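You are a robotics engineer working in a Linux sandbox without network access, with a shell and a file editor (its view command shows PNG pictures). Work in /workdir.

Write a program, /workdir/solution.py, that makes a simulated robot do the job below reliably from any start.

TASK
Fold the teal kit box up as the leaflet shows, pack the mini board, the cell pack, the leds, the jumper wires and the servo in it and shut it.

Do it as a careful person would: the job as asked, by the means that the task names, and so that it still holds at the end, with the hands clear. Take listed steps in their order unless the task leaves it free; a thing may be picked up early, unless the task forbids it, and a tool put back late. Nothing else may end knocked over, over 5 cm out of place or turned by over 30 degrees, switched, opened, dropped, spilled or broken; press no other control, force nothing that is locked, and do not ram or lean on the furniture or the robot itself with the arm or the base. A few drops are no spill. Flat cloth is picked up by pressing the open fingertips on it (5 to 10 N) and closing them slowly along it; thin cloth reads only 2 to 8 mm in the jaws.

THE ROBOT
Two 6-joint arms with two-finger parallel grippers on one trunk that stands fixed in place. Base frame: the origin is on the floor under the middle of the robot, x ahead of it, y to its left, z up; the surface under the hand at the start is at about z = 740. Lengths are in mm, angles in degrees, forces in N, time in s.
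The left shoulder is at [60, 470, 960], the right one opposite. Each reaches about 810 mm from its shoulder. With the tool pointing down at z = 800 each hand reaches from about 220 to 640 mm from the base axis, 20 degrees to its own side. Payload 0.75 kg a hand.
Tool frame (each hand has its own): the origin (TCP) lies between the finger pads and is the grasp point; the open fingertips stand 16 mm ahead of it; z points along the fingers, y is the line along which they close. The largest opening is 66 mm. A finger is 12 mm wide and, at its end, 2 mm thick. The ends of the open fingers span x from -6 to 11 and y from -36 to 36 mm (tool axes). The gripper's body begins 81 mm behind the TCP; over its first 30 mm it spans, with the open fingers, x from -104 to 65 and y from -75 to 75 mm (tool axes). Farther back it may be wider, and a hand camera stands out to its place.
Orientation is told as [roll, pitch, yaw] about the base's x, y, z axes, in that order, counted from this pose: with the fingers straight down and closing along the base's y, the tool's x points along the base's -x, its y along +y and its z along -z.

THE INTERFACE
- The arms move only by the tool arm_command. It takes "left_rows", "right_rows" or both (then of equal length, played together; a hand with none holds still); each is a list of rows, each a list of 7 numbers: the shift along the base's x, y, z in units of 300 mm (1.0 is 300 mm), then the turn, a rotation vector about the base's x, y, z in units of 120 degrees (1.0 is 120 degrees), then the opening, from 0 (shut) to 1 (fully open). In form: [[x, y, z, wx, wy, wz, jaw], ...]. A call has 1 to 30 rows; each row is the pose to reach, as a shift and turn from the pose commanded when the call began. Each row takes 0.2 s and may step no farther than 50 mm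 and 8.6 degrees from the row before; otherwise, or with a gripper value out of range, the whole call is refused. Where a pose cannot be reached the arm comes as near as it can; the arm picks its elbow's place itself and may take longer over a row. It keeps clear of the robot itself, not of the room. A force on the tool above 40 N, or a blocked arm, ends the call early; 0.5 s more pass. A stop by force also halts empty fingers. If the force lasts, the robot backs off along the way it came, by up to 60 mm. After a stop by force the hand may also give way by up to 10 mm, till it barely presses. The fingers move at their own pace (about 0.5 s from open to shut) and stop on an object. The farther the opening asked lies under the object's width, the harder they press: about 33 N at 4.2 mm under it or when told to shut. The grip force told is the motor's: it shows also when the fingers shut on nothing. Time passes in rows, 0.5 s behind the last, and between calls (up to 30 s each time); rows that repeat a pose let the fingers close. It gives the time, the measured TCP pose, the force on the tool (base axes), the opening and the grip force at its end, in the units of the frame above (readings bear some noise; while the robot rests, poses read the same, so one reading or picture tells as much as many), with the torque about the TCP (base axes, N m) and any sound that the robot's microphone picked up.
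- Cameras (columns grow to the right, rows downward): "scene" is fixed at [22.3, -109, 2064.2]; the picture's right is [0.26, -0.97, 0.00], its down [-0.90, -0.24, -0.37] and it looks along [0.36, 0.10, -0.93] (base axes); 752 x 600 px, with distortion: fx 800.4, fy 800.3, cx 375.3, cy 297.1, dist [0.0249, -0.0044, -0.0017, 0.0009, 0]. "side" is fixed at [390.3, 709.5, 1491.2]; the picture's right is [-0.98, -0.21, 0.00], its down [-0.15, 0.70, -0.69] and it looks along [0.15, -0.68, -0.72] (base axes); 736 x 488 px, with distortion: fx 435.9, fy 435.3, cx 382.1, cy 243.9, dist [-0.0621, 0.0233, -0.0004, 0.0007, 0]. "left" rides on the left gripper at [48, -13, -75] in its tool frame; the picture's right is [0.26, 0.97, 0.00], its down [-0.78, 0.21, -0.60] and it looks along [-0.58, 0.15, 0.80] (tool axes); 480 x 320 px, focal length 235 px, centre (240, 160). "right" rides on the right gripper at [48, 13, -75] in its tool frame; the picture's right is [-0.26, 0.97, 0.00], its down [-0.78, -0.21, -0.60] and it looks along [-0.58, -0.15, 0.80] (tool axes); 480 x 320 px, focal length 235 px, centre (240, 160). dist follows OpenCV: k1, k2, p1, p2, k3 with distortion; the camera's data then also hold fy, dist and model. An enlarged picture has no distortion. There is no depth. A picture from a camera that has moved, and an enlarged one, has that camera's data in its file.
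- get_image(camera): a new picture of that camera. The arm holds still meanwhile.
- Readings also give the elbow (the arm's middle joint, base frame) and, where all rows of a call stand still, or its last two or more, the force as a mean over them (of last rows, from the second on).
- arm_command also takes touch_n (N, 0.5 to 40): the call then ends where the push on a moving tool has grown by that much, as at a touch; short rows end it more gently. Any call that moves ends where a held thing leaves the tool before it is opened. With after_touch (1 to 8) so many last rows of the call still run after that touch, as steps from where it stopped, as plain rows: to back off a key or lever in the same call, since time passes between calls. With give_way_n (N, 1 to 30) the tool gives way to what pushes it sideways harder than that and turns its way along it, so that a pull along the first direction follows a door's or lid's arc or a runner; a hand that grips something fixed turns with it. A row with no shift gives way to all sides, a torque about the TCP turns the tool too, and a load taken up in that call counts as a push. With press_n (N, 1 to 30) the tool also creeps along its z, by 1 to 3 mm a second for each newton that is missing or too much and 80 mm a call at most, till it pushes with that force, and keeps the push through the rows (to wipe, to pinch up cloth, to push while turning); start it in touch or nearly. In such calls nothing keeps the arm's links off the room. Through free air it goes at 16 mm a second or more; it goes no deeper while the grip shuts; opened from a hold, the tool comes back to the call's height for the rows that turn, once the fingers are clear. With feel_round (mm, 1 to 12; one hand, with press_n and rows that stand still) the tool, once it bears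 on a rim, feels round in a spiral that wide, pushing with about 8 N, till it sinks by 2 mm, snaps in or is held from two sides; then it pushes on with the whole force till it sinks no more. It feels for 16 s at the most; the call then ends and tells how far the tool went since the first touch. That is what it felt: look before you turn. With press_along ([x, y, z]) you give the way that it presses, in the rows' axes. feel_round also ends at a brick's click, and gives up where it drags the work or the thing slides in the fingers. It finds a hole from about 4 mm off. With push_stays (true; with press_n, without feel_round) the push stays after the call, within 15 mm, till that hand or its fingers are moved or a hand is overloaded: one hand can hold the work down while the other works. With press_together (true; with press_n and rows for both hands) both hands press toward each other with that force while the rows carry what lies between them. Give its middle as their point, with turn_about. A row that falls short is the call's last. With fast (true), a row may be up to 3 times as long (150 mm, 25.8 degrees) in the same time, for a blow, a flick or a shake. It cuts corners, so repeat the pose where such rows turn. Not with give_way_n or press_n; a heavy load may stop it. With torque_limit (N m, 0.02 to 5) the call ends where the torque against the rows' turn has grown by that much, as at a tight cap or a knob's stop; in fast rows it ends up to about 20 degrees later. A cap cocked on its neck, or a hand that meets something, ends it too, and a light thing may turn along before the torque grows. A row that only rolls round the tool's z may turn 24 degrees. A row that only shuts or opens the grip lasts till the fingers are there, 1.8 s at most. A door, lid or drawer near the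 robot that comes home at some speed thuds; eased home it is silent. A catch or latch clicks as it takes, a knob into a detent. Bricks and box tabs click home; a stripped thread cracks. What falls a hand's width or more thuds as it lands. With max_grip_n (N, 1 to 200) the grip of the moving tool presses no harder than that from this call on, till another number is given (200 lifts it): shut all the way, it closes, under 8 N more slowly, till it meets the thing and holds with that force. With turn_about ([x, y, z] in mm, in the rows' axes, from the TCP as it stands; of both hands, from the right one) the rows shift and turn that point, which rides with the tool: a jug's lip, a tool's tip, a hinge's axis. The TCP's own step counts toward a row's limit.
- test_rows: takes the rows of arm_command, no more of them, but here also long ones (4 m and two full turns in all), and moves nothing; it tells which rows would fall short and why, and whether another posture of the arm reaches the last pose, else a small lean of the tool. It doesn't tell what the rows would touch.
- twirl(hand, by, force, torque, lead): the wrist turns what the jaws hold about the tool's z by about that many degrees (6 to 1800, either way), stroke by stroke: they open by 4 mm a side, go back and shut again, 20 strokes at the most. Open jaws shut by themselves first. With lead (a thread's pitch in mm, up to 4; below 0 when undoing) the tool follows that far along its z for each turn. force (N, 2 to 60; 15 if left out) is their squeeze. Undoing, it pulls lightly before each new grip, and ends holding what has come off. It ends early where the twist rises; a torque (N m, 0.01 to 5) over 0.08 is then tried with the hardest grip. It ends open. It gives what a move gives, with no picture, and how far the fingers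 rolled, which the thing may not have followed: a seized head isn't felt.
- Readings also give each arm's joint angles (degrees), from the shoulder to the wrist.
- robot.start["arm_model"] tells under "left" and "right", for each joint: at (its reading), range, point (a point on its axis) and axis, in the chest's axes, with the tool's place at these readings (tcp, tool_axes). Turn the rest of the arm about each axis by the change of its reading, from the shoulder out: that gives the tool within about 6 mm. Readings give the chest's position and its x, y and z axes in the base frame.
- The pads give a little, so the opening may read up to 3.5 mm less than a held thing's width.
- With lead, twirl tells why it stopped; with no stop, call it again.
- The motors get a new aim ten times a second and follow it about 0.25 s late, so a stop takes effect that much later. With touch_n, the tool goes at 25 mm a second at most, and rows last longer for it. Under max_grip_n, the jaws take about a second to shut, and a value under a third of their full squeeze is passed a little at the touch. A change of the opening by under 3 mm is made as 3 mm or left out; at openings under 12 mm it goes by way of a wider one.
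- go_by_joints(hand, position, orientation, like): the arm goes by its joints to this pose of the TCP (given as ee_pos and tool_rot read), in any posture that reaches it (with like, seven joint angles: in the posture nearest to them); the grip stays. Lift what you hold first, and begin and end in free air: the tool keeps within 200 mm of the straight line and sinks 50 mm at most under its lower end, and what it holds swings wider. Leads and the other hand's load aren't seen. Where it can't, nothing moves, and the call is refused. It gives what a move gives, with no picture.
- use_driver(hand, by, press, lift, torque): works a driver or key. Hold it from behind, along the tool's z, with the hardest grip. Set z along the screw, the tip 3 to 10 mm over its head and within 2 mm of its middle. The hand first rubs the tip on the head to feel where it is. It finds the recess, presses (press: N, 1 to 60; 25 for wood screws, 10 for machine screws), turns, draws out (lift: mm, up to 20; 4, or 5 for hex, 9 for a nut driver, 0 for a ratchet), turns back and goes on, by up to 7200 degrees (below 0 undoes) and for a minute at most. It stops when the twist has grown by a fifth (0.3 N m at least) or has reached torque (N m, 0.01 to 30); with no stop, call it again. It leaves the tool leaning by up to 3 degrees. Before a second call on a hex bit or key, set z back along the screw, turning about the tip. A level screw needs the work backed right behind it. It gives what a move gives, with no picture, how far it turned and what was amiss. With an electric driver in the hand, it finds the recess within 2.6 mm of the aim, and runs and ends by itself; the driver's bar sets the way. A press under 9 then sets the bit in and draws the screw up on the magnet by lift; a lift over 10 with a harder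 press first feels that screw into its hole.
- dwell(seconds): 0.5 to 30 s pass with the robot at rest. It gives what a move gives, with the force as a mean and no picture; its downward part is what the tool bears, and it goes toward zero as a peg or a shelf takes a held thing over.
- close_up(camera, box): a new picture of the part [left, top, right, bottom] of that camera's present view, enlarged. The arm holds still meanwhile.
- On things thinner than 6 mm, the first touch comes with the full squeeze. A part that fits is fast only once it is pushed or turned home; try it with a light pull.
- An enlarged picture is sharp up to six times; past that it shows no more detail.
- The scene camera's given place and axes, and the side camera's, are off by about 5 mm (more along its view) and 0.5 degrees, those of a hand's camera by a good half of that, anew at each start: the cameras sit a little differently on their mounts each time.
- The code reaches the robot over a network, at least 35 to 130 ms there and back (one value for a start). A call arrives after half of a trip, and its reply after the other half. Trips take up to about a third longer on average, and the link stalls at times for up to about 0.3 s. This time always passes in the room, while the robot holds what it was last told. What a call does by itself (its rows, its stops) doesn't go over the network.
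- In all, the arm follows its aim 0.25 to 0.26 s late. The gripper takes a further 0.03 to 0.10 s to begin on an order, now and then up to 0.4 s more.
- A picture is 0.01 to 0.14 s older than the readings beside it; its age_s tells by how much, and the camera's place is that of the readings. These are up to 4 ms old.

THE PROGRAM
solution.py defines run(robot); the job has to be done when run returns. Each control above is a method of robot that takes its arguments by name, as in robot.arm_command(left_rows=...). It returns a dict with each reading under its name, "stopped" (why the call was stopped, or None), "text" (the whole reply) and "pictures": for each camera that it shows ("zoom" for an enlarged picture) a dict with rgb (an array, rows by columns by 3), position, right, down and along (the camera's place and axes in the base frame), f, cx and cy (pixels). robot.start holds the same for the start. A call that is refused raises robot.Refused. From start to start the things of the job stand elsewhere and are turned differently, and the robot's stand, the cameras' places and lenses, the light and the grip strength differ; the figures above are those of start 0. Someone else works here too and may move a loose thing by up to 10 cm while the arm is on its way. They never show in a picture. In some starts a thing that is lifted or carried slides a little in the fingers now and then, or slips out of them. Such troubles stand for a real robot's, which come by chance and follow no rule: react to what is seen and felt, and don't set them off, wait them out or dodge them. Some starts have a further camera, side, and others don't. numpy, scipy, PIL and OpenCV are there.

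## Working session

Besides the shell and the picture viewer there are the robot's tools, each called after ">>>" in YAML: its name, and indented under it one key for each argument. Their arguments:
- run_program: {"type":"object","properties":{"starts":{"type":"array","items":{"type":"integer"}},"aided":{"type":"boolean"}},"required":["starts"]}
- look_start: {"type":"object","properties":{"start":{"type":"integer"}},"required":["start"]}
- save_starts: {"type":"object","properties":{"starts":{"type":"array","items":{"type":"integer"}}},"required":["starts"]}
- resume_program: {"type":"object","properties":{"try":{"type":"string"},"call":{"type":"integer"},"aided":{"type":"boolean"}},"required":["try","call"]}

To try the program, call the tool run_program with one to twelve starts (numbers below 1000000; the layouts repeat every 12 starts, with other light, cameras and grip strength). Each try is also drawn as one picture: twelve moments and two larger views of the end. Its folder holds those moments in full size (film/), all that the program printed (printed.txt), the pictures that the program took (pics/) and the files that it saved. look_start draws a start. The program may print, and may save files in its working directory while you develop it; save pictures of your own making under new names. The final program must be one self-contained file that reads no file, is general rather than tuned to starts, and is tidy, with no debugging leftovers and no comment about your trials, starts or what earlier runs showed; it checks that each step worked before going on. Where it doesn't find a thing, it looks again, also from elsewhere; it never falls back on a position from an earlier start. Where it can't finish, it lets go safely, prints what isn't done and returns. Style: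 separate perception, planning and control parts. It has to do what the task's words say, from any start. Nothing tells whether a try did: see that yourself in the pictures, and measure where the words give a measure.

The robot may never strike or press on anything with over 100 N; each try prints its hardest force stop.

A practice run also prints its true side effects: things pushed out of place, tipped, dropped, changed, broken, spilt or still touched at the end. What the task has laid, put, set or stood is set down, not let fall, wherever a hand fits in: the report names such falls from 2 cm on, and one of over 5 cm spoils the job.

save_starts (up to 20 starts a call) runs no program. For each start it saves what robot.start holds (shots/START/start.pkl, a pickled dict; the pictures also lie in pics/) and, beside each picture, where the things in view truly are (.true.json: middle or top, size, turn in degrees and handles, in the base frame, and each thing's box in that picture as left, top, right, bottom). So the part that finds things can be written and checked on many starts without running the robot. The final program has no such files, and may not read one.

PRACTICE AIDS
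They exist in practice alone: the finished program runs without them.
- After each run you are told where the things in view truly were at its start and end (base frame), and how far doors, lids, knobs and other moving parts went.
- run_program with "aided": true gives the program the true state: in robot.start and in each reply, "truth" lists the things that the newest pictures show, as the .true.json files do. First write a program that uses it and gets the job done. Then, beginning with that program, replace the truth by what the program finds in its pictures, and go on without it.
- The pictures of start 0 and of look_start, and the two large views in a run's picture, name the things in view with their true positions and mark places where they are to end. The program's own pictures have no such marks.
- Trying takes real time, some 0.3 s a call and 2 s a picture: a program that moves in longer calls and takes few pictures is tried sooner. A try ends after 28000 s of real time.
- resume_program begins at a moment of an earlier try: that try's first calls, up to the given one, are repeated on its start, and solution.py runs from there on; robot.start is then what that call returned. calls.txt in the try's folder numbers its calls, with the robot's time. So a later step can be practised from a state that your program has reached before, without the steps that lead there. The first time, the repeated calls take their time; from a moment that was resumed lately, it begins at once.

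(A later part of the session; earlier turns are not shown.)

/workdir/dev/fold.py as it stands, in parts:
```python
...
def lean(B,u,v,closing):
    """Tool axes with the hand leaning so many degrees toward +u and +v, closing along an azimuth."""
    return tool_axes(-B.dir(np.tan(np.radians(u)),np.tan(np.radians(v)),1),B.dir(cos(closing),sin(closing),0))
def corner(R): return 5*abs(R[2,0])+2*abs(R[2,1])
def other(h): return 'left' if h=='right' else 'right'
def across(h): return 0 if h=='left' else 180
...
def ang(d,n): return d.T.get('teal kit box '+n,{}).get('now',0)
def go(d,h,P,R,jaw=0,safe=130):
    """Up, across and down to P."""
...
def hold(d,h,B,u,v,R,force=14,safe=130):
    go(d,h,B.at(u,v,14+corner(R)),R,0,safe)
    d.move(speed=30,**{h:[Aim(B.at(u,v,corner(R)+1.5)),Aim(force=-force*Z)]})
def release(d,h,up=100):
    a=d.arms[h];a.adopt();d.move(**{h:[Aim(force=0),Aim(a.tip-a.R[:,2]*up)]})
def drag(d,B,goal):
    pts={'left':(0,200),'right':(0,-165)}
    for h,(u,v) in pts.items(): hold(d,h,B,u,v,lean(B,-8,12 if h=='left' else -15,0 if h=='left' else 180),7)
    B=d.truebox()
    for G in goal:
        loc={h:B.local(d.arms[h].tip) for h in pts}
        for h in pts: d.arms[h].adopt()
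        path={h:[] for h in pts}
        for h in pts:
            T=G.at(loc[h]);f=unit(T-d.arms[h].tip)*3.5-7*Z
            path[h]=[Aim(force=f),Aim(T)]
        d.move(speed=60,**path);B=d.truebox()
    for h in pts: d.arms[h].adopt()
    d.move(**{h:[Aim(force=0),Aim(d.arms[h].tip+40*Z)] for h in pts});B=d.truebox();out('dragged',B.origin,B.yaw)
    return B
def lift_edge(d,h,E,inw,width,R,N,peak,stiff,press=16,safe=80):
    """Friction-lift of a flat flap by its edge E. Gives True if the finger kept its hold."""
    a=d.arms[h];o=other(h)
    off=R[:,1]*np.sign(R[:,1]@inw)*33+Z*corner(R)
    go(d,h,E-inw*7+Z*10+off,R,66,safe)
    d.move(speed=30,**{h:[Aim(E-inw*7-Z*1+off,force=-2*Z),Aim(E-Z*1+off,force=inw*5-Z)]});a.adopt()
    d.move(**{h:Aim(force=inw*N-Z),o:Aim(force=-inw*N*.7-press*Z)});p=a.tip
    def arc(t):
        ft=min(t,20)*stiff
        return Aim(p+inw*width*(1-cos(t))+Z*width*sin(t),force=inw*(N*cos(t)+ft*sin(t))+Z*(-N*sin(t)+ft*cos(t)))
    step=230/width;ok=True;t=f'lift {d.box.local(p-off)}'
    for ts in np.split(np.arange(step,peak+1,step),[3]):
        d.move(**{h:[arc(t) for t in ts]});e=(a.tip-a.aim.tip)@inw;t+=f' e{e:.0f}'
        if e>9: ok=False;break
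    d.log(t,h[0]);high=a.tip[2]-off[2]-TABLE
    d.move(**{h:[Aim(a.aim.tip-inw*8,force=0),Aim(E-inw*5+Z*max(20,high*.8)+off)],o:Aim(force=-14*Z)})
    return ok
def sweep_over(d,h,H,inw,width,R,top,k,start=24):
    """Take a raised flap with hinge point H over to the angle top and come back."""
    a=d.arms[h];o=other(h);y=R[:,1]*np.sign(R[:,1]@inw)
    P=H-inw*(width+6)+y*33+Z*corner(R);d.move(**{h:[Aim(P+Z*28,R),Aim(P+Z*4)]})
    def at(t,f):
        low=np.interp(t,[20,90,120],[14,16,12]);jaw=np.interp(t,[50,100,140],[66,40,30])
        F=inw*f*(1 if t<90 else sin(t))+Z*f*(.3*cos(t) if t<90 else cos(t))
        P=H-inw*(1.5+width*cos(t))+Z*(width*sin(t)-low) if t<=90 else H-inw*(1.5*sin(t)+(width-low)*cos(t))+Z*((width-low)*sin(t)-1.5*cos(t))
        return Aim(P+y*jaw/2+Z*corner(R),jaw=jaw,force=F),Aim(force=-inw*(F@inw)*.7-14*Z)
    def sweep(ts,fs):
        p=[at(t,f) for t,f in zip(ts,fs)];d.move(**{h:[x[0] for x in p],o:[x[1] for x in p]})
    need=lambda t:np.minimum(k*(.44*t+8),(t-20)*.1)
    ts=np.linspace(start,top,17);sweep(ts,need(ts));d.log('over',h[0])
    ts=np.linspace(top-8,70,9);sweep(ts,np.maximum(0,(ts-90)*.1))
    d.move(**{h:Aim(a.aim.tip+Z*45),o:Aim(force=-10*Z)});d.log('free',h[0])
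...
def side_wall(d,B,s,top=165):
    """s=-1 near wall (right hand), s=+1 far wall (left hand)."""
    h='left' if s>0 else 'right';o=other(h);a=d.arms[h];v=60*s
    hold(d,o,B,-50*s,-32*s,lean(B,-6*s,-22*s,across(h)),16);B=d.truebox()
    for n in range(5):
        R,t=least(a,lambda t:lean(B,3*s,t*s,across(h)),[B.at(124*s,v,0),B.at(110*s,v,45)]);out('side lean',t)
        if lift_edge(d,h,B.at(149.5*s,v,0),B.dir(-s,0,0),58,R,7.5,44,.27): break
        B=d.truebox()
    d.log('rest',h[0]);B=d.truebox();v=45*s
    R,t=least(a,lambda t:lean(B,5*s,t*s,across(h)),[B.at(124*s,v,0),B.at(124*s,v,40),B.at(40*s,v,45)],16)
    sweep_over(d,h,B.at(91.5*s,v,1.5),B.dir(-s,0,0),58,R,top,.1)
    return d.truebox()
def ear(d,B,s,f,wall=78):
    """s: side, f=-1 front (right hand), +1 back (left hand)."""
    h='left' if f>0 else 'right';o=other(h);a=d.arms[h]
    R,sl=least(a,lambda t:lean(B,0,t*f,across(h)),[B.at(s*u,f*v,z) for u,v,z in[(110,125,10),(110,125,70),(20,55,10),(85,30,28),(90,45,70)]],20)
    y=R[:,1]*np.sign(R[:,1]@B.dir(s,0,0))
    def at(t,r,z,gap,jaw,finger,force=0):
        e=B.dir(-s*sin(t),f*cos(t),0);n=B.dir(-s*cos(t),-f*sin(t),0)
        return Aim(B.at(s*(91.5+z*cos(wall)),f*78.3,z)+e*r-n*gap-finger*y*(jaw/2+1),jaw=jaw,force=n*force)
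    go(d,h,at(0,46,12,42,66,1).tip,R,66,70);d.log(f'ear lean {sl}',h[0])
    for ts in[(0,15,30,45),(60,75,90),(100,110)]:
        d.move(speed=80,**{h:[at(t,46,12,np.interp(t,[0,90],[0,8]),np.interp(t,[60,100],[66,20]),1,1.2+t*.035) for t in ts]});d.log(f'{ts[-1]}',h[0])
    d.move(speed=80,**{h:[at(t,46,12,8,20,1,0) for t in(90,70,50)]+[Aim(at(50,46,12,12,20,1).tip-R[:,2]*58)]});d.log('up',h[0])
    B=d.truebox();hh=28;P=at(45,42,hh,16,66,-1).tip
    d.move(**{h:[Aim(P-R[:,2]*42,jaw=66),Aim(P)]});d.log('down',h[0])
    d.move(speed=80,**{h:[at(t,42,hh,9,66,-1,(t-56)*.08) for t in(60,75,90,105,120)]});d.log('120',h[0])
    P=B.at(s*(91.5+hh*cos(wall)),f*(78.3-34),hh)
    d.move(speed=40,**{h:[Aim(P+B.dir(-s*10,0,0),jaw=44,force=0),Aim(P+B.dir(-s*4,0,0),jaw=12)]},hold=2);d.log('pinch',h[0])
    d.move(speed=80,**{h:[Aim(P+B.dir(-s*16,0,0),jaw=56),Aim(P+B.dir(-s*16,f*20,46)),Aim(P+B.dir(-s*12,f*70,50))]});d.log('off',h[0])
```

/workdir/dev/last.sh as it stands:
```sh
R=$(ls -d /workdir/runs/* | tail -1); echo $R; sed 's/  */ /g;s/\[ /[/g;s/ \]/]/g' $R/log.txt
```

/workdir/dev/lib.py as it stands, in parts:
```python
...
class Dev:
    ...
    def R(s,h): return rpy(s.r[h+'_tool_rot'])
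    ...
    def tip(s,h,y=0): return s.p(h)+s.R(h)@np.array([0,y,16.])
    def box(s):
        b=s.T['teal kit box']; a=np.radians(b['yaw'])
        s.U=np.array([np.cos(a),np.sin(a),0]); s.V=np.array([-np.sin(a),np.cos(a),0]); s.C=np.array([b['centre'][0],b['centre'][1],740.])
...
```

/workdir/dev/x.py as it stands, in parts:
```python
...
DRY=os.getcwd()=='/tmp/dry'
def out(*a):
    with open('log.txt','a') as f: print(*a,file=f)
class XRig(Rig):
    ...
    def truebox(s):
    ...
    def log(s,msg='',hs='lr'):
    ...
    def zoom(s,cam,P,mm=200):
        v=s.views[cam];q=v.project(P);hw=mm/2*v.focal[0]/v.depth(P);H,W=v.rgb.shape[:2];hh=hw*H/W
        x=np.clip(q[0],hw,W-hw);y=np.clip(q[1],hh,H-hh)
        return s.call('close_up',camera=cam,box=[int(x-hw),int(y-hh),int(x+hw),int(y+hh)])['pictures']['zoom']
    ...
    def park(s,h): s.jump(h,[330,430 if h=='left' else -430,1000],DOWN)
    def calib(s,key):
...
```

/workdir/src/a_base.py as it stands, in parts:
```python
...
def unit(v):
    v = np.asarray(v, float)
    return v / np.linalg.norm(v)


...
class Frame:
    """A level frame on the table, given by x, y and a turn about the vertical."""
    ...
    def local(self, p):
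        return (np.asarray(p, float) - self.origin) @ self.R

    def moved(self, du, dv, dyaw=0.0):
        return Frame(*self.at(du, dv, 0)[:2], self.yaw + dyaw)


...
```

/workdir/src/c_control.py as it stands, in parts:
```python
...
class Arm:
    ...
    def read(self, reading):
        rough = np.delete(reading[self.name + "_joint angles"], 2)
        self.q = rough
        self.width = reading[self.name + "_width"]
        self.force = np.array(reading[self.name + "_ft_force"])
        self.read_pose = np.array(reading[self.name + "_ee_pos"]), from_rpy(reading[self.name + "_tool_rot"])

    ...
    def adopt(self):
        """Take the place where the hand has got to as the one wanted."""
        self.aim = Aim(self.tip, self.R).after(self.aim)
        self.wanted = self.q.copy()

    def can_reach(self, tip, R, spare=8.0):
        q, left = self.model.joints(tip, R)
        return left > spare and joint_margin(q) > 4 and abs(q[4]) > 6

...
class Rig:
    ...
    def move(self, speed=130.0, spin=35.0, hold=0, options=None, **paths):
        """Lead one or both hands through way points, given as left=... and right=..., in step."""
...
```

View /tmp/a.png

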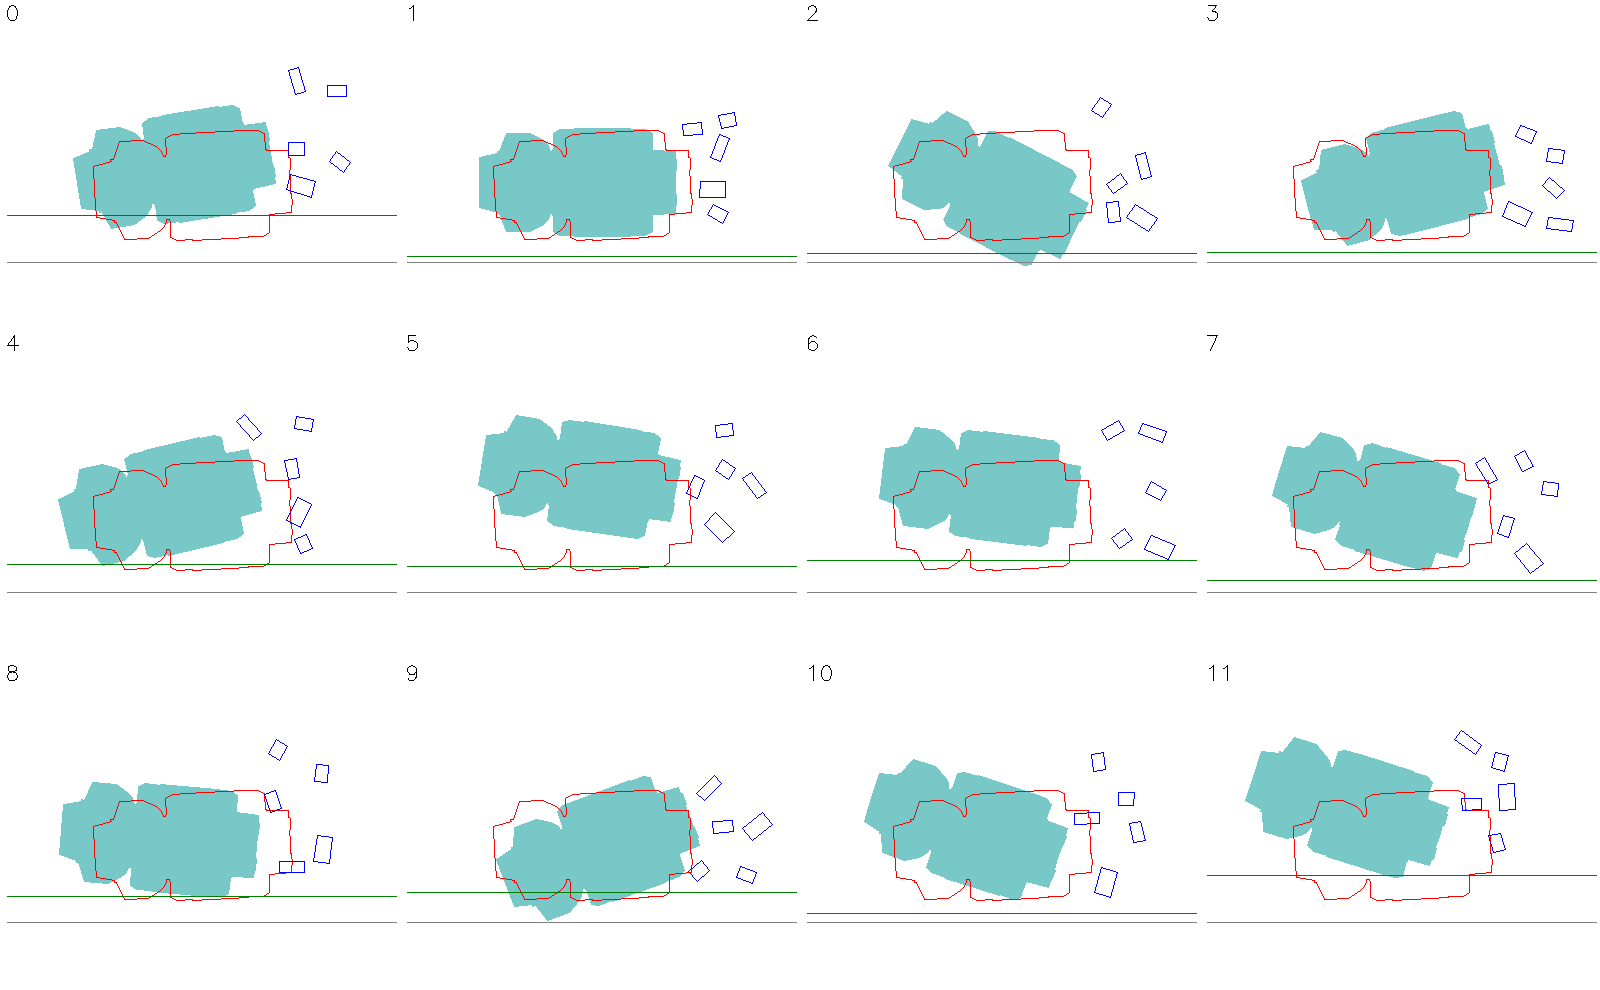

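```bash
cd /workdir; python3 - <<'EOF'
s=open('dev/fold.py').read()
i=s.index('def drag(');j=s.index('def lift_edge(')
s=s[:i]+'''def drag(d,B,goal,pts={'left':(0,200),'right':(0,-165)}):
    for h,(u,v) in pts.items(): hold(d,h,B,u,v,lean(B,-6,12 if h=='left' else -15,90),7)
    B=d.truebox();loc={h:B.local(d.arms[h].tip) for h in pts}
    for G in goal:
        for h in pts: d.arms[h].adopt()
        T={h:G.at(loc[h]) for h in pts}
        d.move(speed=60,**{h:[Aim(force=unit(T[h]-d.arms[h].tip+1e-6)*4.5-7*Z),Aim(T[h])] for h in pts})
    for n in range(3):
        E={h:(T[h]-d.arms[h].tip)*[1,1,0] for h in pts}
        if max(map(np.linalg.norm,E.values()))<2: break
        d.move(speed=60,**{h:Aim(d.arms[h].aim.tip+E[h]*1.2) for h in pts})
    for h in pts: d.arms[h].adopt()
    d.move(**{h:[Aim(force=0),Aim(d.arms[h].tip+40*Z)] for h in pts})
    if DRY: d.box=G
    B=d.truebox();out('dragged',n,B.origin,B.yaw)
    return B
'''+s[j:]
s=s.replace("""    step=230/width;ok=True;t=f'lift {d.box.local(p-off)}'
    for ts in np.split(np.arange(step,peak+1,step),[3]):
        d.move(**{h:[arc(t) for t in ts]});e=(a.tip-a.aim.tip)@inw;t+=f' e{e:.0f}'
        if e>9: ok=False;break
    d.log(t,h[0])""","""    d.move(**{h:[arc(t) for t in np.linspace(0,peak,6)[1:]]});e=(a.tip-a.aim.tip)@inw;ok=e<12
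    d.log(f'lift {d.box.local(p-off)} e{e:.0f}',h[0])""")
s=s.replace("R,7.5,44,.27)","R,7,40,.2)")
i=s.index("    for ts in[(0,15,30,45)")
s=s[:i]+'''    d.move(speed=80,**{h:[at(t,46,12,np.interp(t,[0,90],[0,8]),np.interp(t,[60,100],[66,20]),1,1.2+t*.02) for t in(0,15,30,45,60,75,90,105)]});d.log('105',h[0])
    d.move(speed=80,**{h:[at(t,46,12,10,20,1,0) for t in(90,70,50)]+[Aim(at(50,46,12,14,20,1).tip-R[:,2]*58)]})
    hh=28;P=at(42,42,hh,16,66,-1).tip
    d.move(**{h:[Aim(P-R[:,2]*42,jaw=66),Aim(P)]})
    d.move(speed=80,**{h:[at(t,42,hh,9,66,-1,(t-56)*.06) for t in(60,75,90,105,120)]})
    P=B.at(s*(91.5+hh*cos(wall)),f*(78.3-34),hh)
    d.move(speed=40,**{h:[Aim(P+B.dir(-s*10,0,0),jaw=44,force=0),Aim(P+B.dir(-s*4,0,0),jaw=12)]},hold=2);d.log('pinch',h[0])
    d.move(speed=80,**{h:[Aim(P+B.dir(-s*16,0,0),jaw=56),Aim(P+B.dir(-s*16,f*20,46)),Aim(P+B.dir(-s*12,f*70,50))]});d.log('off',h[0])
'''
s=s.replace("(20,55,10),(85,30,28),(90,45,70)]],20)","(20,55,10),(95,40,28),(90,45,70)]],20)")
open('dev/fold.py','w').write(s)
EOF
cat > solution.py <<'EOF'
import sys; sys.path.insert(0,'/workdir/dev')
from fold import *
@experiment
def run(d):
    d.calib(6); B=d.truebox()
    B=drag(d,B,[B.moved(0,-40),Frame(385,15,4)])
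    d.move(right=Aim(B.at(-130,-100,130)))
    B=side_wall(d,B,-1)
    release(d,'left');d.move(left=Aim(B.at(130,120,130)))
    B=side_wall(d,B,1)
    release(d,'right');d.log('sides done');B=drag(d,B,[Frame(390,10,0)])
    d.park('left');d.park('right')
    for f in(1,-1):
        h='left' if f>0 else 'right';o=other(h);B=d.truebox()
        hold(d,o,B,0,-f*40,lean(B,0,-f*24,across(h)),16)
        for s in(-1,1): ear(d,d.truebox(),s,f)
        d.park(h);release(d,o);d.park(o);d.log('ears done')
EOF
python3 dev/dry.py 6; grep = /tmp/dry/log.txt; grep lean /tmp/dry/log.txt
```

```text
dry ok
lift [-149.5  -60.    -1. ] e-0 rplat=17 
rest rplat=33 
over rplat=17 
lift [149.5  60.   -1. ] e-0 lreach=7 llim=6 
side lean 0
side lean 2
ear lean 20  
ear lean 20  
ear lean 20  
ear lean 20  
```

>>> run_program:
  starts: [6]
  aided: true

```text
start 6: the program ran to its end; ended at 218 s after 116 calls; force stops 0; side effects: none; picture: runs/028_start6/film.png
truly, at the start (base frame, mm): teal kit box middle [460.0, 51.0, 741.0], turned -7.0 degrees; mini board middle [296.0, -380.0, 748.0], turned -113.0 degrees; teal kit box inside top [460.0, 53.0, 743.0], turned -7.0 degrees; cell pack middle [621.0, -249.0, 748.0], turned -58.0 degrees; leds middle [452.0, -369.0, 748.0], turned 60.0 degrees; jumper wires middle [614.0, -359.0, 748.0], turned -109.0 degrees; servo middle [320.0, -274.0, 749.0], turned 125.0 degrees; teal kit box left side middle [340.0, 65.0, 741.0], turned to 0.0 degrees (shut 90.0, open 0.0); teal kit box left front ear middle [328.0, -42.0, 741.0], turned to -0.0 degrees (shut 90.0, open 0.0); teal kit box left back ear middle [353.0, 172.0, 741.0], turned to 0.0 degrees (shut 90.0, open 0.0); teal kit box front wall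 middle [447.0, -59.0, 741.0], turned to -0.0 degrees (shut 90.0, open 0.0); teal kit box wall top middle [443.0, -91.0, 741.0], turned to -0.0 degrees (shut 90.0, open 0.0); teal kit box inner wall middle [440.0, -123.0, 741.0], turned to -0.0 degrees (shut 90.0, open 0.0); teal kit box back wall middle [473.0, 161.0, 741.0], turned to -0.0 degrees (shut 90.0, open 0.0); teal kit box left lid wing middle [377.0, 282.0, 741.0], turned to 0.0 degrees (shut 90.0, open 0.0); teal kit box right side middle [580.0, 37.0, 741.0], turned to -0.0 degrees (shut 90.0, open 0.0)
truly, at the end (base frame, mm): teal kit box middle [392.0, 7.0, 741.0], turned 1.0 degrees; mini board middle [296.0, -380.0, 748.0], turned -113.0 degrees; teal kit box inside top [392.0, 9.0, 743.0], turned 1.0 degrees; cell pack middle [621.0, -249.0, 748.0], turned -58.0 degrees; leds middle [452.0, -369.0, 748.0], turned 60.0 degrees; jumper wires middle [614.0, -359.0, 748.0], turned -109.0 degrees; servo middle [320.0, -274.0, 749.0], turned 125.0 degrees; purple keycap middle [345.0, 442.0, 746.0], turned -92.0 degrees; orange keycap middle [345.0, 392.0, 746.0], turned -87.0 degrees; green keycap middle [345.0, 492.0, 746.0], turned -88.0 degrees; blue keycap middle [397.0, 442.0, 746.0], turned -94.0 degrees; red keycap middle [397.0, 392.0, 746.0], turned -90.0 degrees; white keycap middle [397.0, 492.0, 746.0], turned -96.0 degrees; yellow keycap middle [449.0, 442.0, 746.0], turned -83.0 degrees; teal kit box lid flap middle [387.0, 325.0, 742.0], turned to 0.3 degrees (shut 90.0, open 0.0); pink keycap middle [449.0, 492.0, 746.0], turned -89.0 degrees
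truly, parts that move: teal kit box left side turns from 90 (shut) to 0 (open) degrees: 0 at the start, 0 to 1.4 on the way, 0.7 at the end; teal kit box left front ear turns from 90 (shut) to 0 (open) degrees: -0 at the start, -0 to -0 on the way, -0 at the end; teal kit box left back ear turns from 90 (shut) to 0 (open) degrees: 0 at the start, 0 to 0.2 on the way, 0.2 at the end; teal kit box front wall turns from 90 (shut) to 0 (open) degrees: -0 at the start, -0 to 0.3 on the way, 0 at the end; teal kit box wall top turns from 90 (shut) to 0 (open) degrees: -0 at the start, -0.2 to -0 on the way, -0.2 at the end; teal kit box inner wall turns from 90 (shut) to 0 (open) degrees: -0 at the start, -0 to 0.2 on the way, 0.2 at the end; teal kit box back wall turns from 90 (shut) to 0 (open) degrees: -0 at the start, -0.1 to 0.2 on the way, 0 at the end; teal kit box left lid wing turns from 90 (shut) to 0 (open) degrees: 0 at the start, 0 to 0.5 on the way, 0.4 at the end
```

```bash
cd /workdir; sh dev/last.sh
```

```text
/workdir/runs/028_start6
dragged 2 [396. 22.3 740.] 0.7029804227355815
side lean 0
20 lift [-151.7 -61. -2.6] e21 |R -84.6,-72.9,34.7 e 21,-12,-2 F -1,-1,-2 | box 1,-1,1 y0 t0 LS=0.8 
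side lean 0
26 lift [-152.2 -62.4 -2.7] e20 |R -85.5,-72.7,35.1 e 20,-10,-1 F -1,-1,-3 | box 0,-0,1 y1 t0 LS=1.4 
side lean 0
32 lift [-153.3 -60.8 -2.7] e20 |R -86.5,-71.7,34.7 e 20,-11,-2 F -2,0,-3 | box 1,-1,1 y0 t0 LS=1.4 
side lean 0
38 lift [-154.2 -61.8 -2.2] e20 |R -88.1,-72.3,34.6 e 20,-10,-2 F -2,0,-3 | box 1,-0,1 y0 t0 LS=1.2 
side lean 0
44 lift [-156.4 -63.1 -3.4] e19 |R -90.9,-73.7,33.7 e 19,-11,-2 F -1,-1,-4 | box 0,-1,1 y-0 t0 LS=0.8 
45 rest |R -121.0,-59.2,26.7 e 1,1,-1 F -0,-1,1 | box 0,-0,1 y-0 t0 LS=0.8 
47 over |R -33.4,-56.5,4.2 e -1,-11,-13 F -6,-7,3 | box 0,-0,1 y-0 t0 LS=0.8 
49 free |R -84.1,-47.9,85.6 e 1,-2,-4 F 0,-0,-2 | box 0,-0,1 y-0 t0 LS=0.8 
side lean 6
59 lift [150.8 60.1 0.] e-0 |L 104.5,68.9,27.6 e 0,9,-12 F 11,-5,-3 | box -3,4,1 y2 t0 LS=0.8 RS=6.9 
60 rest |L 119.1,61.7,19.9 e -2,2,-3 F -9,8,1 | box -3,4,1 y2 t0 LS=0.8 RS=4.6 
62 over |L 44.0,45.9,27.2 e 11,1,10 F 6,0,21 | box -3,3,1 y2 t0 LS=0.8 RBE=-16 RFE=-16 RS=143 
64 free |L 83.9,45.9,84.5 e -1,0,-5 F -1,-1,-2 | box -3,3,1 y2 t0 LS=0.8 RBE=-5.6 RS=74 
65 sides done |L 89.3,39.5,85.0 e -0,1,-4 F -1,-1,-3 |R -65.2,-69.6,91.1 e -1,-1,-2 F 4,5,-2 | box -1,-1,1 y-0 t0 LS=0.8 RBE=-5.6 RFE=-5.6 RS=74 
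dragged 2 [391.3 8.3 740.] 1.0544045035218386
81 ear lean 20 |L -102.4,123.8,11.3 e -0,-1,-1 F 1,-1,1 | box -0,-0,1 y0 t0 LW=0.5 LS=0.7 RFE=-5.6 RS=73 
82 105 |L -41.9,69.3,13.0 e -5,-5,1 F -3,4,2 | box -0,-0,1 y0 t0 LS=0.7 RFE=-5.6 RS=73 
86 pinch |L -91.6,43.9,27.7 e 2,-0,-0 F 5,-4,-3 | box -0,1,1 y0 t0 LS=0.7 RFE=-5.5 RS=73 
87 off |L -84.9,113.0,77.7 e 0,-1,-0 F 3,-5,-2 | box -0,1,1 y0 t0 LS=0.7 RFE=-5.5 RS=73 
88 ear lean 20 |L 99.0,130.4,8.1 e -3,6,-4 F -5,3,2 | box 1,0,1 y0 t0 LS=0.7 RBE=-5.5 RFE=-5.5 RS=73 
89 105 |L 35.4,71.0,14.0 e -1,-3,2 F -4,6,2 | box 1,0,1 y0 t0 LS=0.7 RBE=104 RFE=-5.5 RS=73 
93 pinch |L 96.4,48.0,26.9 e 3,4,-1 F -4,4,1 | box 1,0,1 y0 t0 LS=0.7 RBE=172 RFE=-5.5 RS=80 
94 off |L 85.5,114.4,73.9 e 0,0,-4 F 6,-6,-3 | box 1,0,1 y0 t0 LS=0.7 RBE=91 RFE=-5.5 RS=74 
97 ears done |L -54.0,420.6,255.1 e -1,0,0 F 3,-1,2 |R -67.9,-435.4,255.3 e 0,0,0 F 4,1,1 | box -0,-1,1 y0 t0 
100 ear lean 20 |R -103.4,-125.1,9.7 e -1,-1,-2 F 1,1,2 | box 0,0,1 y0 t0 LS=0.7 RBE=91 RS=74 
101 105 |R -43.3,-70.0,11.3 e -7,4,-1 F -5,-5,2 | box 0,0,1 y0 t0 LS=0.7 RBE=91 RS=74 
105 pinch |R -92.6,-45.2,26.3 e 1,-1,-2 F 4,5,-2 | box 0,0,1 y0 t0 LS=0.7 RBE=91 RS=74 
106 off |R -85.7,-113.7,77.5 e -0,1,-1 F 3,5,-2 | box 0,0,1 y0 t0 LS=0.7 RBE=91 RS=74 
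107 ear lean 20 |R 99.6,-128.8,9.2 e -2,-4,-3 F -3,-1,2 | box 0,0,1 y0 t0 LS=0.7 RBE=91 RFE=-5.5 RS=74 
108 105 |R 35.1,-70.9,13.5 e -1,3,1 F -6,-6,3 | box 0,0,1 y0 t0 LS=0.7 RBE=91 RFE=104 RS=72 
112 pinch |R 94.9,-49.2,25.3 e 2,-5,-3 F -9,-7,1 | box 0,0,1 y0 t0 LS=0.7 RBE=91 RFE=168 RS=80 
113 off |R 83.8,-114.7,74.1 e -1,-0,-4 F 9,5,-3 | box 0,-1,1 y0 t0 LS=0.7 RBE=91 RFE=86 RS=75 
116 ears done |L -53.1,421.6,255.2 e 0,0,0 F 5,-2,2 |R -68.7,-435.0,255.3 e -1,-1,-1 F 4,0,1 | box 0,-1,1 y0 t0 
```

```bash
cd /workdir
python3 - <<'EOF'
s=open('dev/fold.py').read()
i=s.index('def sweep_over(');j=s.index('def ear(')
s=s[:i]+'''def sweep_over(d,h,H,inw,width,R,top,k,start=16):
    """Take a raised flap with hinge point H over to the angle top and come back."""
    a=d.arms[h];o=other(h);y=R[:,1]*np.sign(R[:,1]@inw)
    P=H-inw*(width+6)+y*33+Z*corner(R);d.move(**{h:[Aim(P+Z*28,R),Aim(P),Aim(P+inw*6,force=inw*3)]})
    def at(t,f):
        low=np.interp(t,[16,90,120],[13,16,12]);jaw=np.interp(t,[50,100,140],[66,40,30])
        F=inw*f*(1 if t<90 else sin(t))+Z*f*(.3*cos(t) if t<90 else cos(t))
        P=H-inw*(1.5+width*cos(t))+Z*(width*sin(t)-low) if t<=90 else H-inw*(1.5*sin(t)+(width-low)*cos(t))+Z*((width-low)*sin(t)-1.5*cos(t))
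        return Aim(P+y*jaw/2+Z*corner(R),jaw=jaw,force=F),Aim(force=-inw*(F@inw)*.7-14*Z)
    def sweep(ts,fs):
        p=[at(t,f) for t,f in zip(ts,fs)];d.move(**{h:[x[0] for x in p],o:[x[1] for x in p]})
    ts=np.linspace(start,top,17);sweep(ts,np.maximum(3.5,k*(.44*ts+8)));d.log('over',h[0])
    ok=(a.tip-a.aim.tip)[2]>0
    if ok: ts=np.linspace(top-8,70,9);sweep(ts,np.maximum(0,(ts-90)*.1))
    d.move(**{h:Aim(np.r_[a.aim.tip[:2],TABLE+85],force=0),o:Aim(force=-12*Z)});d.log('free',h[0])
    return ok
def least(a,make,points,start=0,spare=10):
    for t in range(start,50,2):
        R=make(t)
        if all(a.can_reach(p,R,spare) for p in points): break
    return R,t
def side_wall(d,B,s,top=165):
    """s=-1 near wall (right hand), s=+1 far wall (left hand)."""
    h='left' if s>0 else 'right';o=other(h);a=d.arms[h]
    hold(d,o,B,-50*s,-32*s,lean(B,-6*s,-22*s,across(h)),16)
    for lu,N in[(8,7),(7,9),(10,6),(8,8)]:
        B=d.truebox();v=60*s
        R,t=least(a,lambda t:lean(B,lu*s,t*s,across(h)),[B.at(124*s,v,0),B.at(112*s,v,35)]);out('side lean',t)
        lift_edge(d,h,B.at(149.5*s,v,0),B.dir(-s,0,0),58,R,N,34,.2)
        d.log('rest',h[0]);B=d.truebox();v=45*s
        R,t=least(a,lambda t:lean(B,7*s,t*s,across(h)),[B.at(124*s,v,0),B.at(124*s,v,40),B.at(40*s,v,45)],16)
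        if sweep_over(d,h,B.at(91.5*s,v,1.5),B.dir(-s,0,0),58,R,top,.1) or DRY: break
    return d.truebox()
def place(d,G,tol=6,**k):
    for n in range(3):
        B=d.truebox()
        if np.linalg.norm(B.origin-G.origin)<tol and abs(B.yaw-G.yaw)<2.5: break
        drag(d,B,[G],**k)
    return d.truebox()
'''+s[j:]
open('dev/fold.py','w').write(s)
EOF
sed -i 's/B=drag(d,B,\[B.moved(0,-40),Frame(385,15,4)\])/drag(d,B,[B.moved(0,-40),Frame(392,15,4)]);B=place(d,Frame(392,15,4))/; s/B=drag(d,B,\[Frame(390,10,0)\])/B=place(d,Frame(390,10,0))/' solution.py
python3 dev/dry.py 6; grep = /tmp/dry/log.txt; grep lean /tmp/dry/log.txt
```

```text
dry ok
lift [-149.5  -60.    -1. ] e-0 rplat=16 
rest rplat=27 
over rplat=20 
lift [149.5  60.   -1. ] e-0 llim=6 
side lean 0
side lean 10
ear lean 20  
ear lean 20  
ear lean 20  
ear lean 20  
```

```bash
cd /workdir; cat >> dev/fold.py <<'EOF'
def front(d):
    h='right';o='left';a=d.right;B=d.truebox()
    hold(d,o,B,0,42,lean(B,0,24,180),16);B=d.truebox()
    lift_edge(d,h,B.at(0,-201.5,0),B.dir(0,1,0),110,lean(B,0,-12,90),6,42,.08);d.log('rest','r');B=d.truebox()
    def at(v,z,psi,jaw,fv=0,fz=0):
        R=lean(B,0,-psi,90)
        return Aim(B.at(0,v,z)-R[:,1]*jaw/2,R,jaw,B.dir(0,fv,fz)),Aim(force=B.dir(0,-.7*fv,-16))
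    def run(tag,*P):
        p=[at(*x) for x in P];d.move(speed=90,**{h:[x[0] for x in p],o:[x[1] for x in p]});d.log(tag,'r')
    run('under',(-222,45,35,0),(-212,3,35,0),(-198,3,35,0,2))
    run('raise',(-190,30,35,0,2),(-168,62,35,0,2,1),(-136,86,35,40,2,1))
    run('62/45',(-97,96,35,66,3))
    run('78/55',(-65,91,35,66,3,-1))
    run('80',(-42,72,35,66,2,-3))
    run('100',(-38,56,15,48,1,-3))
    run('125',(-43,39,0,41,0,-3))
    run('150',(-55,27,0,29,0,-2))
    run('170',(-66,24,0,17,0,-1))
    run('180',(-73.5,24,0,9),(-73.5,24,0,9))
    d.zoom('scene',B.at(0,-70,30),260)
    run('open',(-63,24,0,30),(-63,90,0,30))
    d.park(h);release(d,o);d.park(o);d.log('front done');d.zoom('scene',B.at(0,0,30),300)
EOF
echo "    front(d)" >> solution.py; python3 dev/dry.py 6; tail -14 /tmp/dry/log.txt
```

```text
dry ok
lift [  -0.  -201.5   -1. ] e-0  
rest  
under  
raise  
62/45  
78/55  
80  
100  
125 hands=23 [  0.    9.5 129. ]
150 hands=24 [  0.    3.5 117. ]
170 hands=27 [  0.   -1.5 114. ]
180 hands=30 [  0.  -5. 114.]
open hands=30 [  0.  -5. 114.]
front done  
```

>>> run_program:
  starts: [6]
  aided: true

```text
start 6: the program ran to its end; ended at 289 s after 154 calls; force stops 0; side effects: none; picture: runs/029_start6/film.png
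truly, at the start (base frame, mm): teal kit box middle [460.0, 51.0, 741.0], turned -7.0 degrees; mini board middle [296.0, -380.0, 748.0], turned -113.0 degrees; teal kit box inside top [460.0, 53.0, 743.0], turned -7.0 degrees; cell pack middle [621.0, -249.0, 748.0], turned -58.0 degrees; leds middle [452.0, -369.0, 748.0], turned 60.0 degrees; jumper wires middle [614.0, -359.0, 748.0], turned -109.0 degrees; servo middle [320.0, -274.0, 749.0], turned 125.0 degrees; teal kit box left side middle [340.0, 65.0, 741.0], turned to 0.0 degrees (shut 90.0, open 0.0); teal kit box left front ear middle [328.0, -42.0, 741.0], turned to -0.0 degrees (shut 90.0, open 0.0); teal kit box left back ear middle [353.0, 172.0, 741.0], turned to 0.0 degrees (shut 90.0, open 0.0); teal kit box front wall middle [447.0, -59.0, 741.0], turned to -0.0 degrees (shut 90.0, open 0.0); teal kit box wall top middle [443.0, -91.0, 741.0], turned to -0.0 degrees (shut 90.0, open 0.0); teal kit box inner wall middle [440.0, -123.0, 741.0], turned to -0.0 degrees (shut 90.0, open 0.0); teal kit box back wall middle [473.0, 161.0, 741.0], turned to -0.0 degrees (shut 90.0, open 0.0); teal kit box left lid wing middle [377.0, 282.0, 741.0], turned to 0.0 degrees (shut 90.0, open 0.0); teal kit box right side middle [580.0, 37.0, 741.0], turned to -0.0 degrees (shut 90.0, open 0.0)
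truly, at the end (base frame, mm): teal kit box middle [392.0, 7.0, 741.0], turned 1.0 degrees; mini board middle [296.0, -380.0, 748.0], turned -113.0 degrees; teal kit box inside top [392.0, 9.0, 743.0], turned 1.0 degrees; cell pack middle [621.0, -249.0, 748.0], turned -58.0 degrees; leds middle [452.0, -369.0, 748.0], turned 60.0 degrees; jumper wires middle [614.0, -359.0, 748.0], turned -109.0 degrees; servo middle [320.0, -274.0, 749.0], turned 125.0 degrees; purple keycap middle [345.0, 442.0, 746.0], turned -92.0 degrees; orange keycap middle [345.0, 392.0, 746.0], turned -87.0 degrees; green keycap middle [345.0, 492.0, 746.0], turned -88.0 degrees; blue keycap middle [397.0, 442.0, 746.0], turned -94.0 degrees; red keycap middle [397.0, 392.0, 746.0], turned -90.0 degrees; white keycap middle [397.0, 492.0, 746.0], turned -96.0 degrees; yellow keycap middle [449.0, 442.0, 746.0], turned -83.0 degrees; teal kit box lid flap middle [384.0, 324.0, 742.0], turned to 0.2 degrees (shut 90.0, open 0.0); pink keycap middle [449.0, 492.0, 746.0], turned -89.0 degrees
truly, parts that move: teal kit box left side turns from 90 (shut) to 0 (open) degrees: 0 at the start, 0 to 0.2 on the way, 0.2 at the end; teal kit box left front ear turns from 90 (shut) to 0 (open) degrees: -0 at the start, -0 to -0 on the way, -0 at the end; teal kit box left back ear turns from 90 (shut) to 0 (open) degrees: 0 at the start, 0 to 0.2 on the way, 0.2 at the end; teal kit box front wall turns from 90 (shut) to 0 (open) degrees: -0 at the start, -0 to 3.2 on the way, 2.2 at the end; teal kit box wall top turns from 90 (shut) to 0 (open) degrees: -0 at the start, -1.3 to -0 on the way, -1.3 at the end; teal kit box inner wall turns from 90 (shut) to 0 (open) degrees: -0 at the start, -1.6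 to 0.4 on the way, -1.6 at the end; teal kit box back wall turns from 90 (shut) to 0 (open) degrees: -0 at the start, -0.1 to 0.1 on the way, 0 at the end; teal kit box left lid wing turns from 90 (shut) to 0 (open) degrees: 0 at the start, 0 to 0.3 on the way, 0.3 at the end
```

```bash
cd /workdir; sh dev/last.sh | grep -v "ear lean\|105 \|pinch"
```

```text
/workdir/runs/029_start6
dragged 2 [404. 22. 740.] 0.6986943829834713
dragged 0 [394.3 15.3 740.] 3.160361626045675
side lean 0
28 lift [-153.5 -64.6 -6.2] e18 |R -93.0,-73.8,32.1 e 18,-9,1 F -2,-1,-3 | box 0,0,1 y-0 t0 
29 rest |R -121.2,-61.7,24.3 e 1,-2,-2 F -3,-6,2 | box 0,0,1 y-0 t0 
31 over |R -33.2,-56.1,4.8 e -1,-11,-13 F -5,-5,4 w31.2 | box 0,-1,1 y-0 t0 
32 free |R -29.0,-50.6,80.6 e 4,-5,-4 F 0,-1,-3 | box 0,-1,1 y-0 t0 
side lean 0
36 lift [-154.3 -65.2 -6.2] e23 |R -88.8,-75.8,29.6 e 23,-11,-1 F -1,-1,-4 | box -0,-0,1 y-0 t0 
37 rest |R -122.6,-61.8,22.0 e -1,-2,-3 F -3,-7,1 | box -0,-0,1 y-0 t0 
39 over |R -33.9,-56.6,4.3 e -1,-11,-14 F -5,-5,3 | box -0,-0,1 y-0 t0 
40 free |R -28.8,-51.0,81.5 e 4,-6,-4 F 1,-1,-2 | box -0,-0,1 y-0 t0 
side lean 0
44 lift [-153.9 -63.3 -6.5] e18 |R -93.7,-70.9,33.8 e 18,-8,2 F -2,-1,-4 | box -0,-0,1 y-0 t0 
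45 rest |R -120.4,-61.3,27.8 e 2,-1,-0 F -1,-2,2 | box -0,-0,1 y-0 t0 
47 over |R -33.3,-55.6,4.4 e -1,-10,-14 F -6,-6,4 w31.2 | box -0,-0,1 y-0 t0 
48 free |R -29.3,-49.2,80.3 e 3,-4,-5 F 0,-1,-4 | box -0,-0,1 y-0 t0 
side lean 0
52 lift [-153.4 -63.8 -5.2] e21 |R -89.4,-75.0,31.6 e 21,-11,-0 F -0,-1,-3 | box -0,-0,1 y-0 t0 
53 rest |R -121.9,-61.9,23.2 e -0,-2,-3 F -4,-6,2 | box -0,-0,1 y-0 t0 
55 over |R -34.1,-54.9,5.4 e -2,-9,-13 F -6,-5,4 | box -0,-0,1 y-0 t0 
56 free |R -28.3,-50.1,82.1 e 4,-5,-3 F -1,-2,-3 | box -0,-0,1 y-0 t0 
side lean 12
66 lift [150.1 61.2 0.8] e20 |L 87.6,53.3,28.2 e -20,-9,-11 F 9,-7,-3 | box -3,4,1 y3 t0 RS=1.6 
67 rest |L 119.4,61.7,23.8 e -2,1,-2 F -10,7,2 | box -3,4,1 y3 t0 RS=1.6 
69 over |L 21.3,50.0,6.2 e -11,5,-12 F 1,0,12 | box -3,3,1 y2 t0 RS=2.1 
70 free |L 27.1,44.5,81.3 e -5,-1,-4 F -1,0,-3 w31.2 | box -3,3,1 y2 t0 RS=2.1 
side lean 2
74 lift [149.5 60.7 0.2] e-0 |L 107.2,70.6,23.9 e 0,10,-13 F 18,-6,-4 | box -4,4,1 y3 t0 RS=21 
75 rest |L 120.8,61.4,21.4 e -1,1,-3 F -10,9,1 | box -4,4,1 y3 t0 RS=3.9 
77 over |L 42.8,45.3,28.1 e 10,-0,10 F 4,1,22 | box -3,3,1 y2 t0 RBE=-17 RFE=-17 RS=144 
79 free |L 84.2,47.3,79.9 e -1,1,-5 F -0,-0,-4 | box -2,4,1 y2 t0 RBE=-7.1 RS=74 
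80 sides done |L 88.4,40.6,80.4 e -1,1,-5 F -0,-0,-3 |R -64.7,-67.8,93.2 e 1,1,-1 F 4,4,-2 | box -0,-1,1 y0 t0 RBE=-7.1 RFE=-7.1 RS=74 
dragged 2 [392.3 7.7 740.] 1.7569883099082009
102 off |L -85.7,112.9,77.1 e -0,-1,-1 F 3,-5,-3 | box -0,0,1 y0 t0 RFE=-7.1 RS=74 
109 off |L 84.9,114.5,73.2 e -0,0,-5 F 7,-6,-2 | box -0,0,1 y0 t0 RBE=86 RFE=-7.1 RS=75 
112 ears done |L -50.8,422.2,254.6 e -1,1,-1 F 4,-1,-0 |R -73.6,-433.5,255.3 e 0,0,0 F 4,2,2 | box -0,0,1 y0 t0 
121 off |R -85.5,-113.5,77.6 e -0,1,-0 F 4,6,-1 | box -0,0,1 y0 t0 RBE=86 RS=75 
128 off |R 85.3,-114.7,73.4 e 0,-0,-5 F 8,6,-1 | box -0,0,1 y0 t0 RBE=86 RFE=87 RS=75 
131 ears done |L -50.2,421.7,255.6 e 0,0,0 F 5,-2,1 |R -73.8,-434.9,255.3 e -1,-2,-0 F 1,-1,0 | box -0,0,1 y0 t0 
137 lift [-1.8 -201.7 -2.5] e-2 |R -3.5,-143.2,73.4 e -2,-2,-5 F 1,-2,-3 | box 0,-0,1 y0 t0 FW=3.2 IW=-1.0 RBE=86 RFE=86 RS=75 WT=-0.9 
138 rest |R -1.3,-175.7,57.2 e -1,-2,-3 F 4,3,-2 | box 0,-0,1 y0 t0 FW=2.3 IW=-1.5 RBE=86 RFE=86 RS=75 WT=-1.2 
139 under |R -1.1,-196.3,2.4 e -1,2,-1 F -5,-3,3 | box 0,-0,1 y0 t0 FW=1.9 IW=-1.6 RBE=86 RFE=86 RS=75 WT=-1.3 
140 raise |R -1.8,-148.6,76.4 e -2,4,2 F -1,-0,-4 | box 0,-0,1 y0 t0 FW=2.2 IW=-1.6 RBE=86 RFE=86 RS=75 WT=-1.3 
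141 62/45 |R -4.2,-118.9,76.8 e -4,5,-0 F -5,-4,2 | box 0,-0,1 y0 t0 FW=2.2 IW=-1.6 RBE=86 RFE=86 RS=75 WT=-1.3 
142 78/55 |R -5.2,-86.8,69.9 e -5,5,-2 F -5,-3,1 | box 0,-0,1 y0 t0 FW=2.2 IW=-1.6 RBE=86 RFE=86 RS=75 WT=-1.3 
143 80 |R -4.2,-67.9,47.2 e -4,1,-6 F -5,-5,1 | box 0,-0,1 y0 t0 FW=2.2 IW=-1.6 RBE=86 RFE=86 RS=75 WT=-1.3 
144 100 |R -5.2,-61.9,43.1 e -5,-1,-7 F -4,-5,1 | box 0,-0,1 y0 t0 FW=2.2 IW=-1.6 RBE=86 RFE=86 RS=75 WT=-1.3 
145 125 |R -2.5,-67.4,30.7 e -3,-4,-8 F -5,-7,2 | box 0,-0,1 y0 t0 FW=2.2 IW=-1.6 RBE=86 RFE=86 RS=75 WT=-1.3 
146 150 |R -2.4,-71.8,20.0 e -2,-2,-7 F 1,2,2 | box 0,-0,1 y0 t0 FW=2.2 IW=-1.6 RBE=86 RFE=86 RS=75 WT=-1.3 
147 170 |R -2.4,-75.9,17.7 e -2,-1,-6 F 6,8,-3 | box 0,-0,1 y-1 t0 FW=2.2 IW=-1.6 RBE=86 RFE=86 RS=75 WT=-1.3 
148 180 |R -0.7,-79.1,19.0 e -1,-1,-5 F 6,7,-3 | box 0,-0,1 y-1 t0 FW=2.2 IW=-1.6 RBE=86 RFE=86 RS=75 WT=-1.3 
150 open |R -0.9,-81.3,84.7 e -1,-3,-5 F -1,-1,-4 | box 0,-0,1 y-1 t0 FW=2.2 IW=-1.6 RBE=86 RFE=86 RS=75 WT=-1.3 
153 front done |L -49.5,422.4,255.6 e 0,0,0 F 4,-1,2 |R -75.2,-434.5,254.8 e -1,-1,-1 F 3,1,0 | box -1,-0,1 y-1 t0 
```

```bash
cd /workdir; cp solution.py dev/full1.py; cat > solution.py <<'EOF'
import sys; sys.path.insert(0,'/workdir/dev')
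from fold import *
@experiment
def run(d):
    d.calib(6); B=d.truebox();h='right';o='left';a=d.right
    hold(d,o,B,0,42,lean(B,0,24,180),16)
    for N,lu in[(3.5,12),(8,12),(5,25)]:
        B=d.truebox();inw=B.dir(0,1,0);R=lean(B,0,-lu,90);E=B.at(0,-201.5,0);off=R[:,1]*33+Z*corner(R)
        go(d,h,E-inw*7+Z*10+off,R,66,40)
        d.move(speed=30,**{h:[Aim(E-inw*7-Z*1+off,force=-2*Z),Aim(E-Z*1+off,force=inw*min(N,5)-Z)]});a.adopt()
        d.move(**{h:Aim(force=inw*N-Z),o:Aim(force=-inw*N*.7-16*Z)});p=a.tip;out('N',N,lu,B.local(p-off))
        for T in range(6,43,6):
            d.move(**{h:[Aim(p+inw*110*(1-cos(t))+Z*110*sin(t),force=inw*N*cos(t)+Z*(-N*sin(t)+.06*t)) for t in(T-4,T-2,T)]})
            t1,t2,t3=np.cumsum([ang(d,n) for n in('front wall','wall top','inner wall')])
            e=np.array([-81.5-58.1*cos(t1)-6.9*cos(t2)-55*cos(t3),1.5+58.1*sin(t1)+6.9*sin(t2)+55*sin(t3)]);q=d.truebox().local(a.tip-off);r=q[1:]-e
            out(T,q,np.array([t1,t2,t3]),'in',round(r@[cos(t3),-sin(t3)],1),'up',round(r@[sin(t3),cos(t3)],1),'e',(a.tip-a.aim.tip)@B.R,a.force@B.R)
            if r[1]>12: break
        d.move(**{h:[Aim(a.aim.tip-inw*8,force=0),Aim(E+Z*45+off)],o:Aim(force=-14*Z)});d.log('rest','')
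EOF
sed -n 128,134p runs/029_start6/calls.txt | cut -c1-150
```

```text
128 247.4 s arm_command
129 249.2 s go_by_joints
130 251.4 s arm_command
131 253.6 s go_by_joints
132 257.4 s arm_command
133 259.4 s arm_command
134 262.0 s arm_command
```

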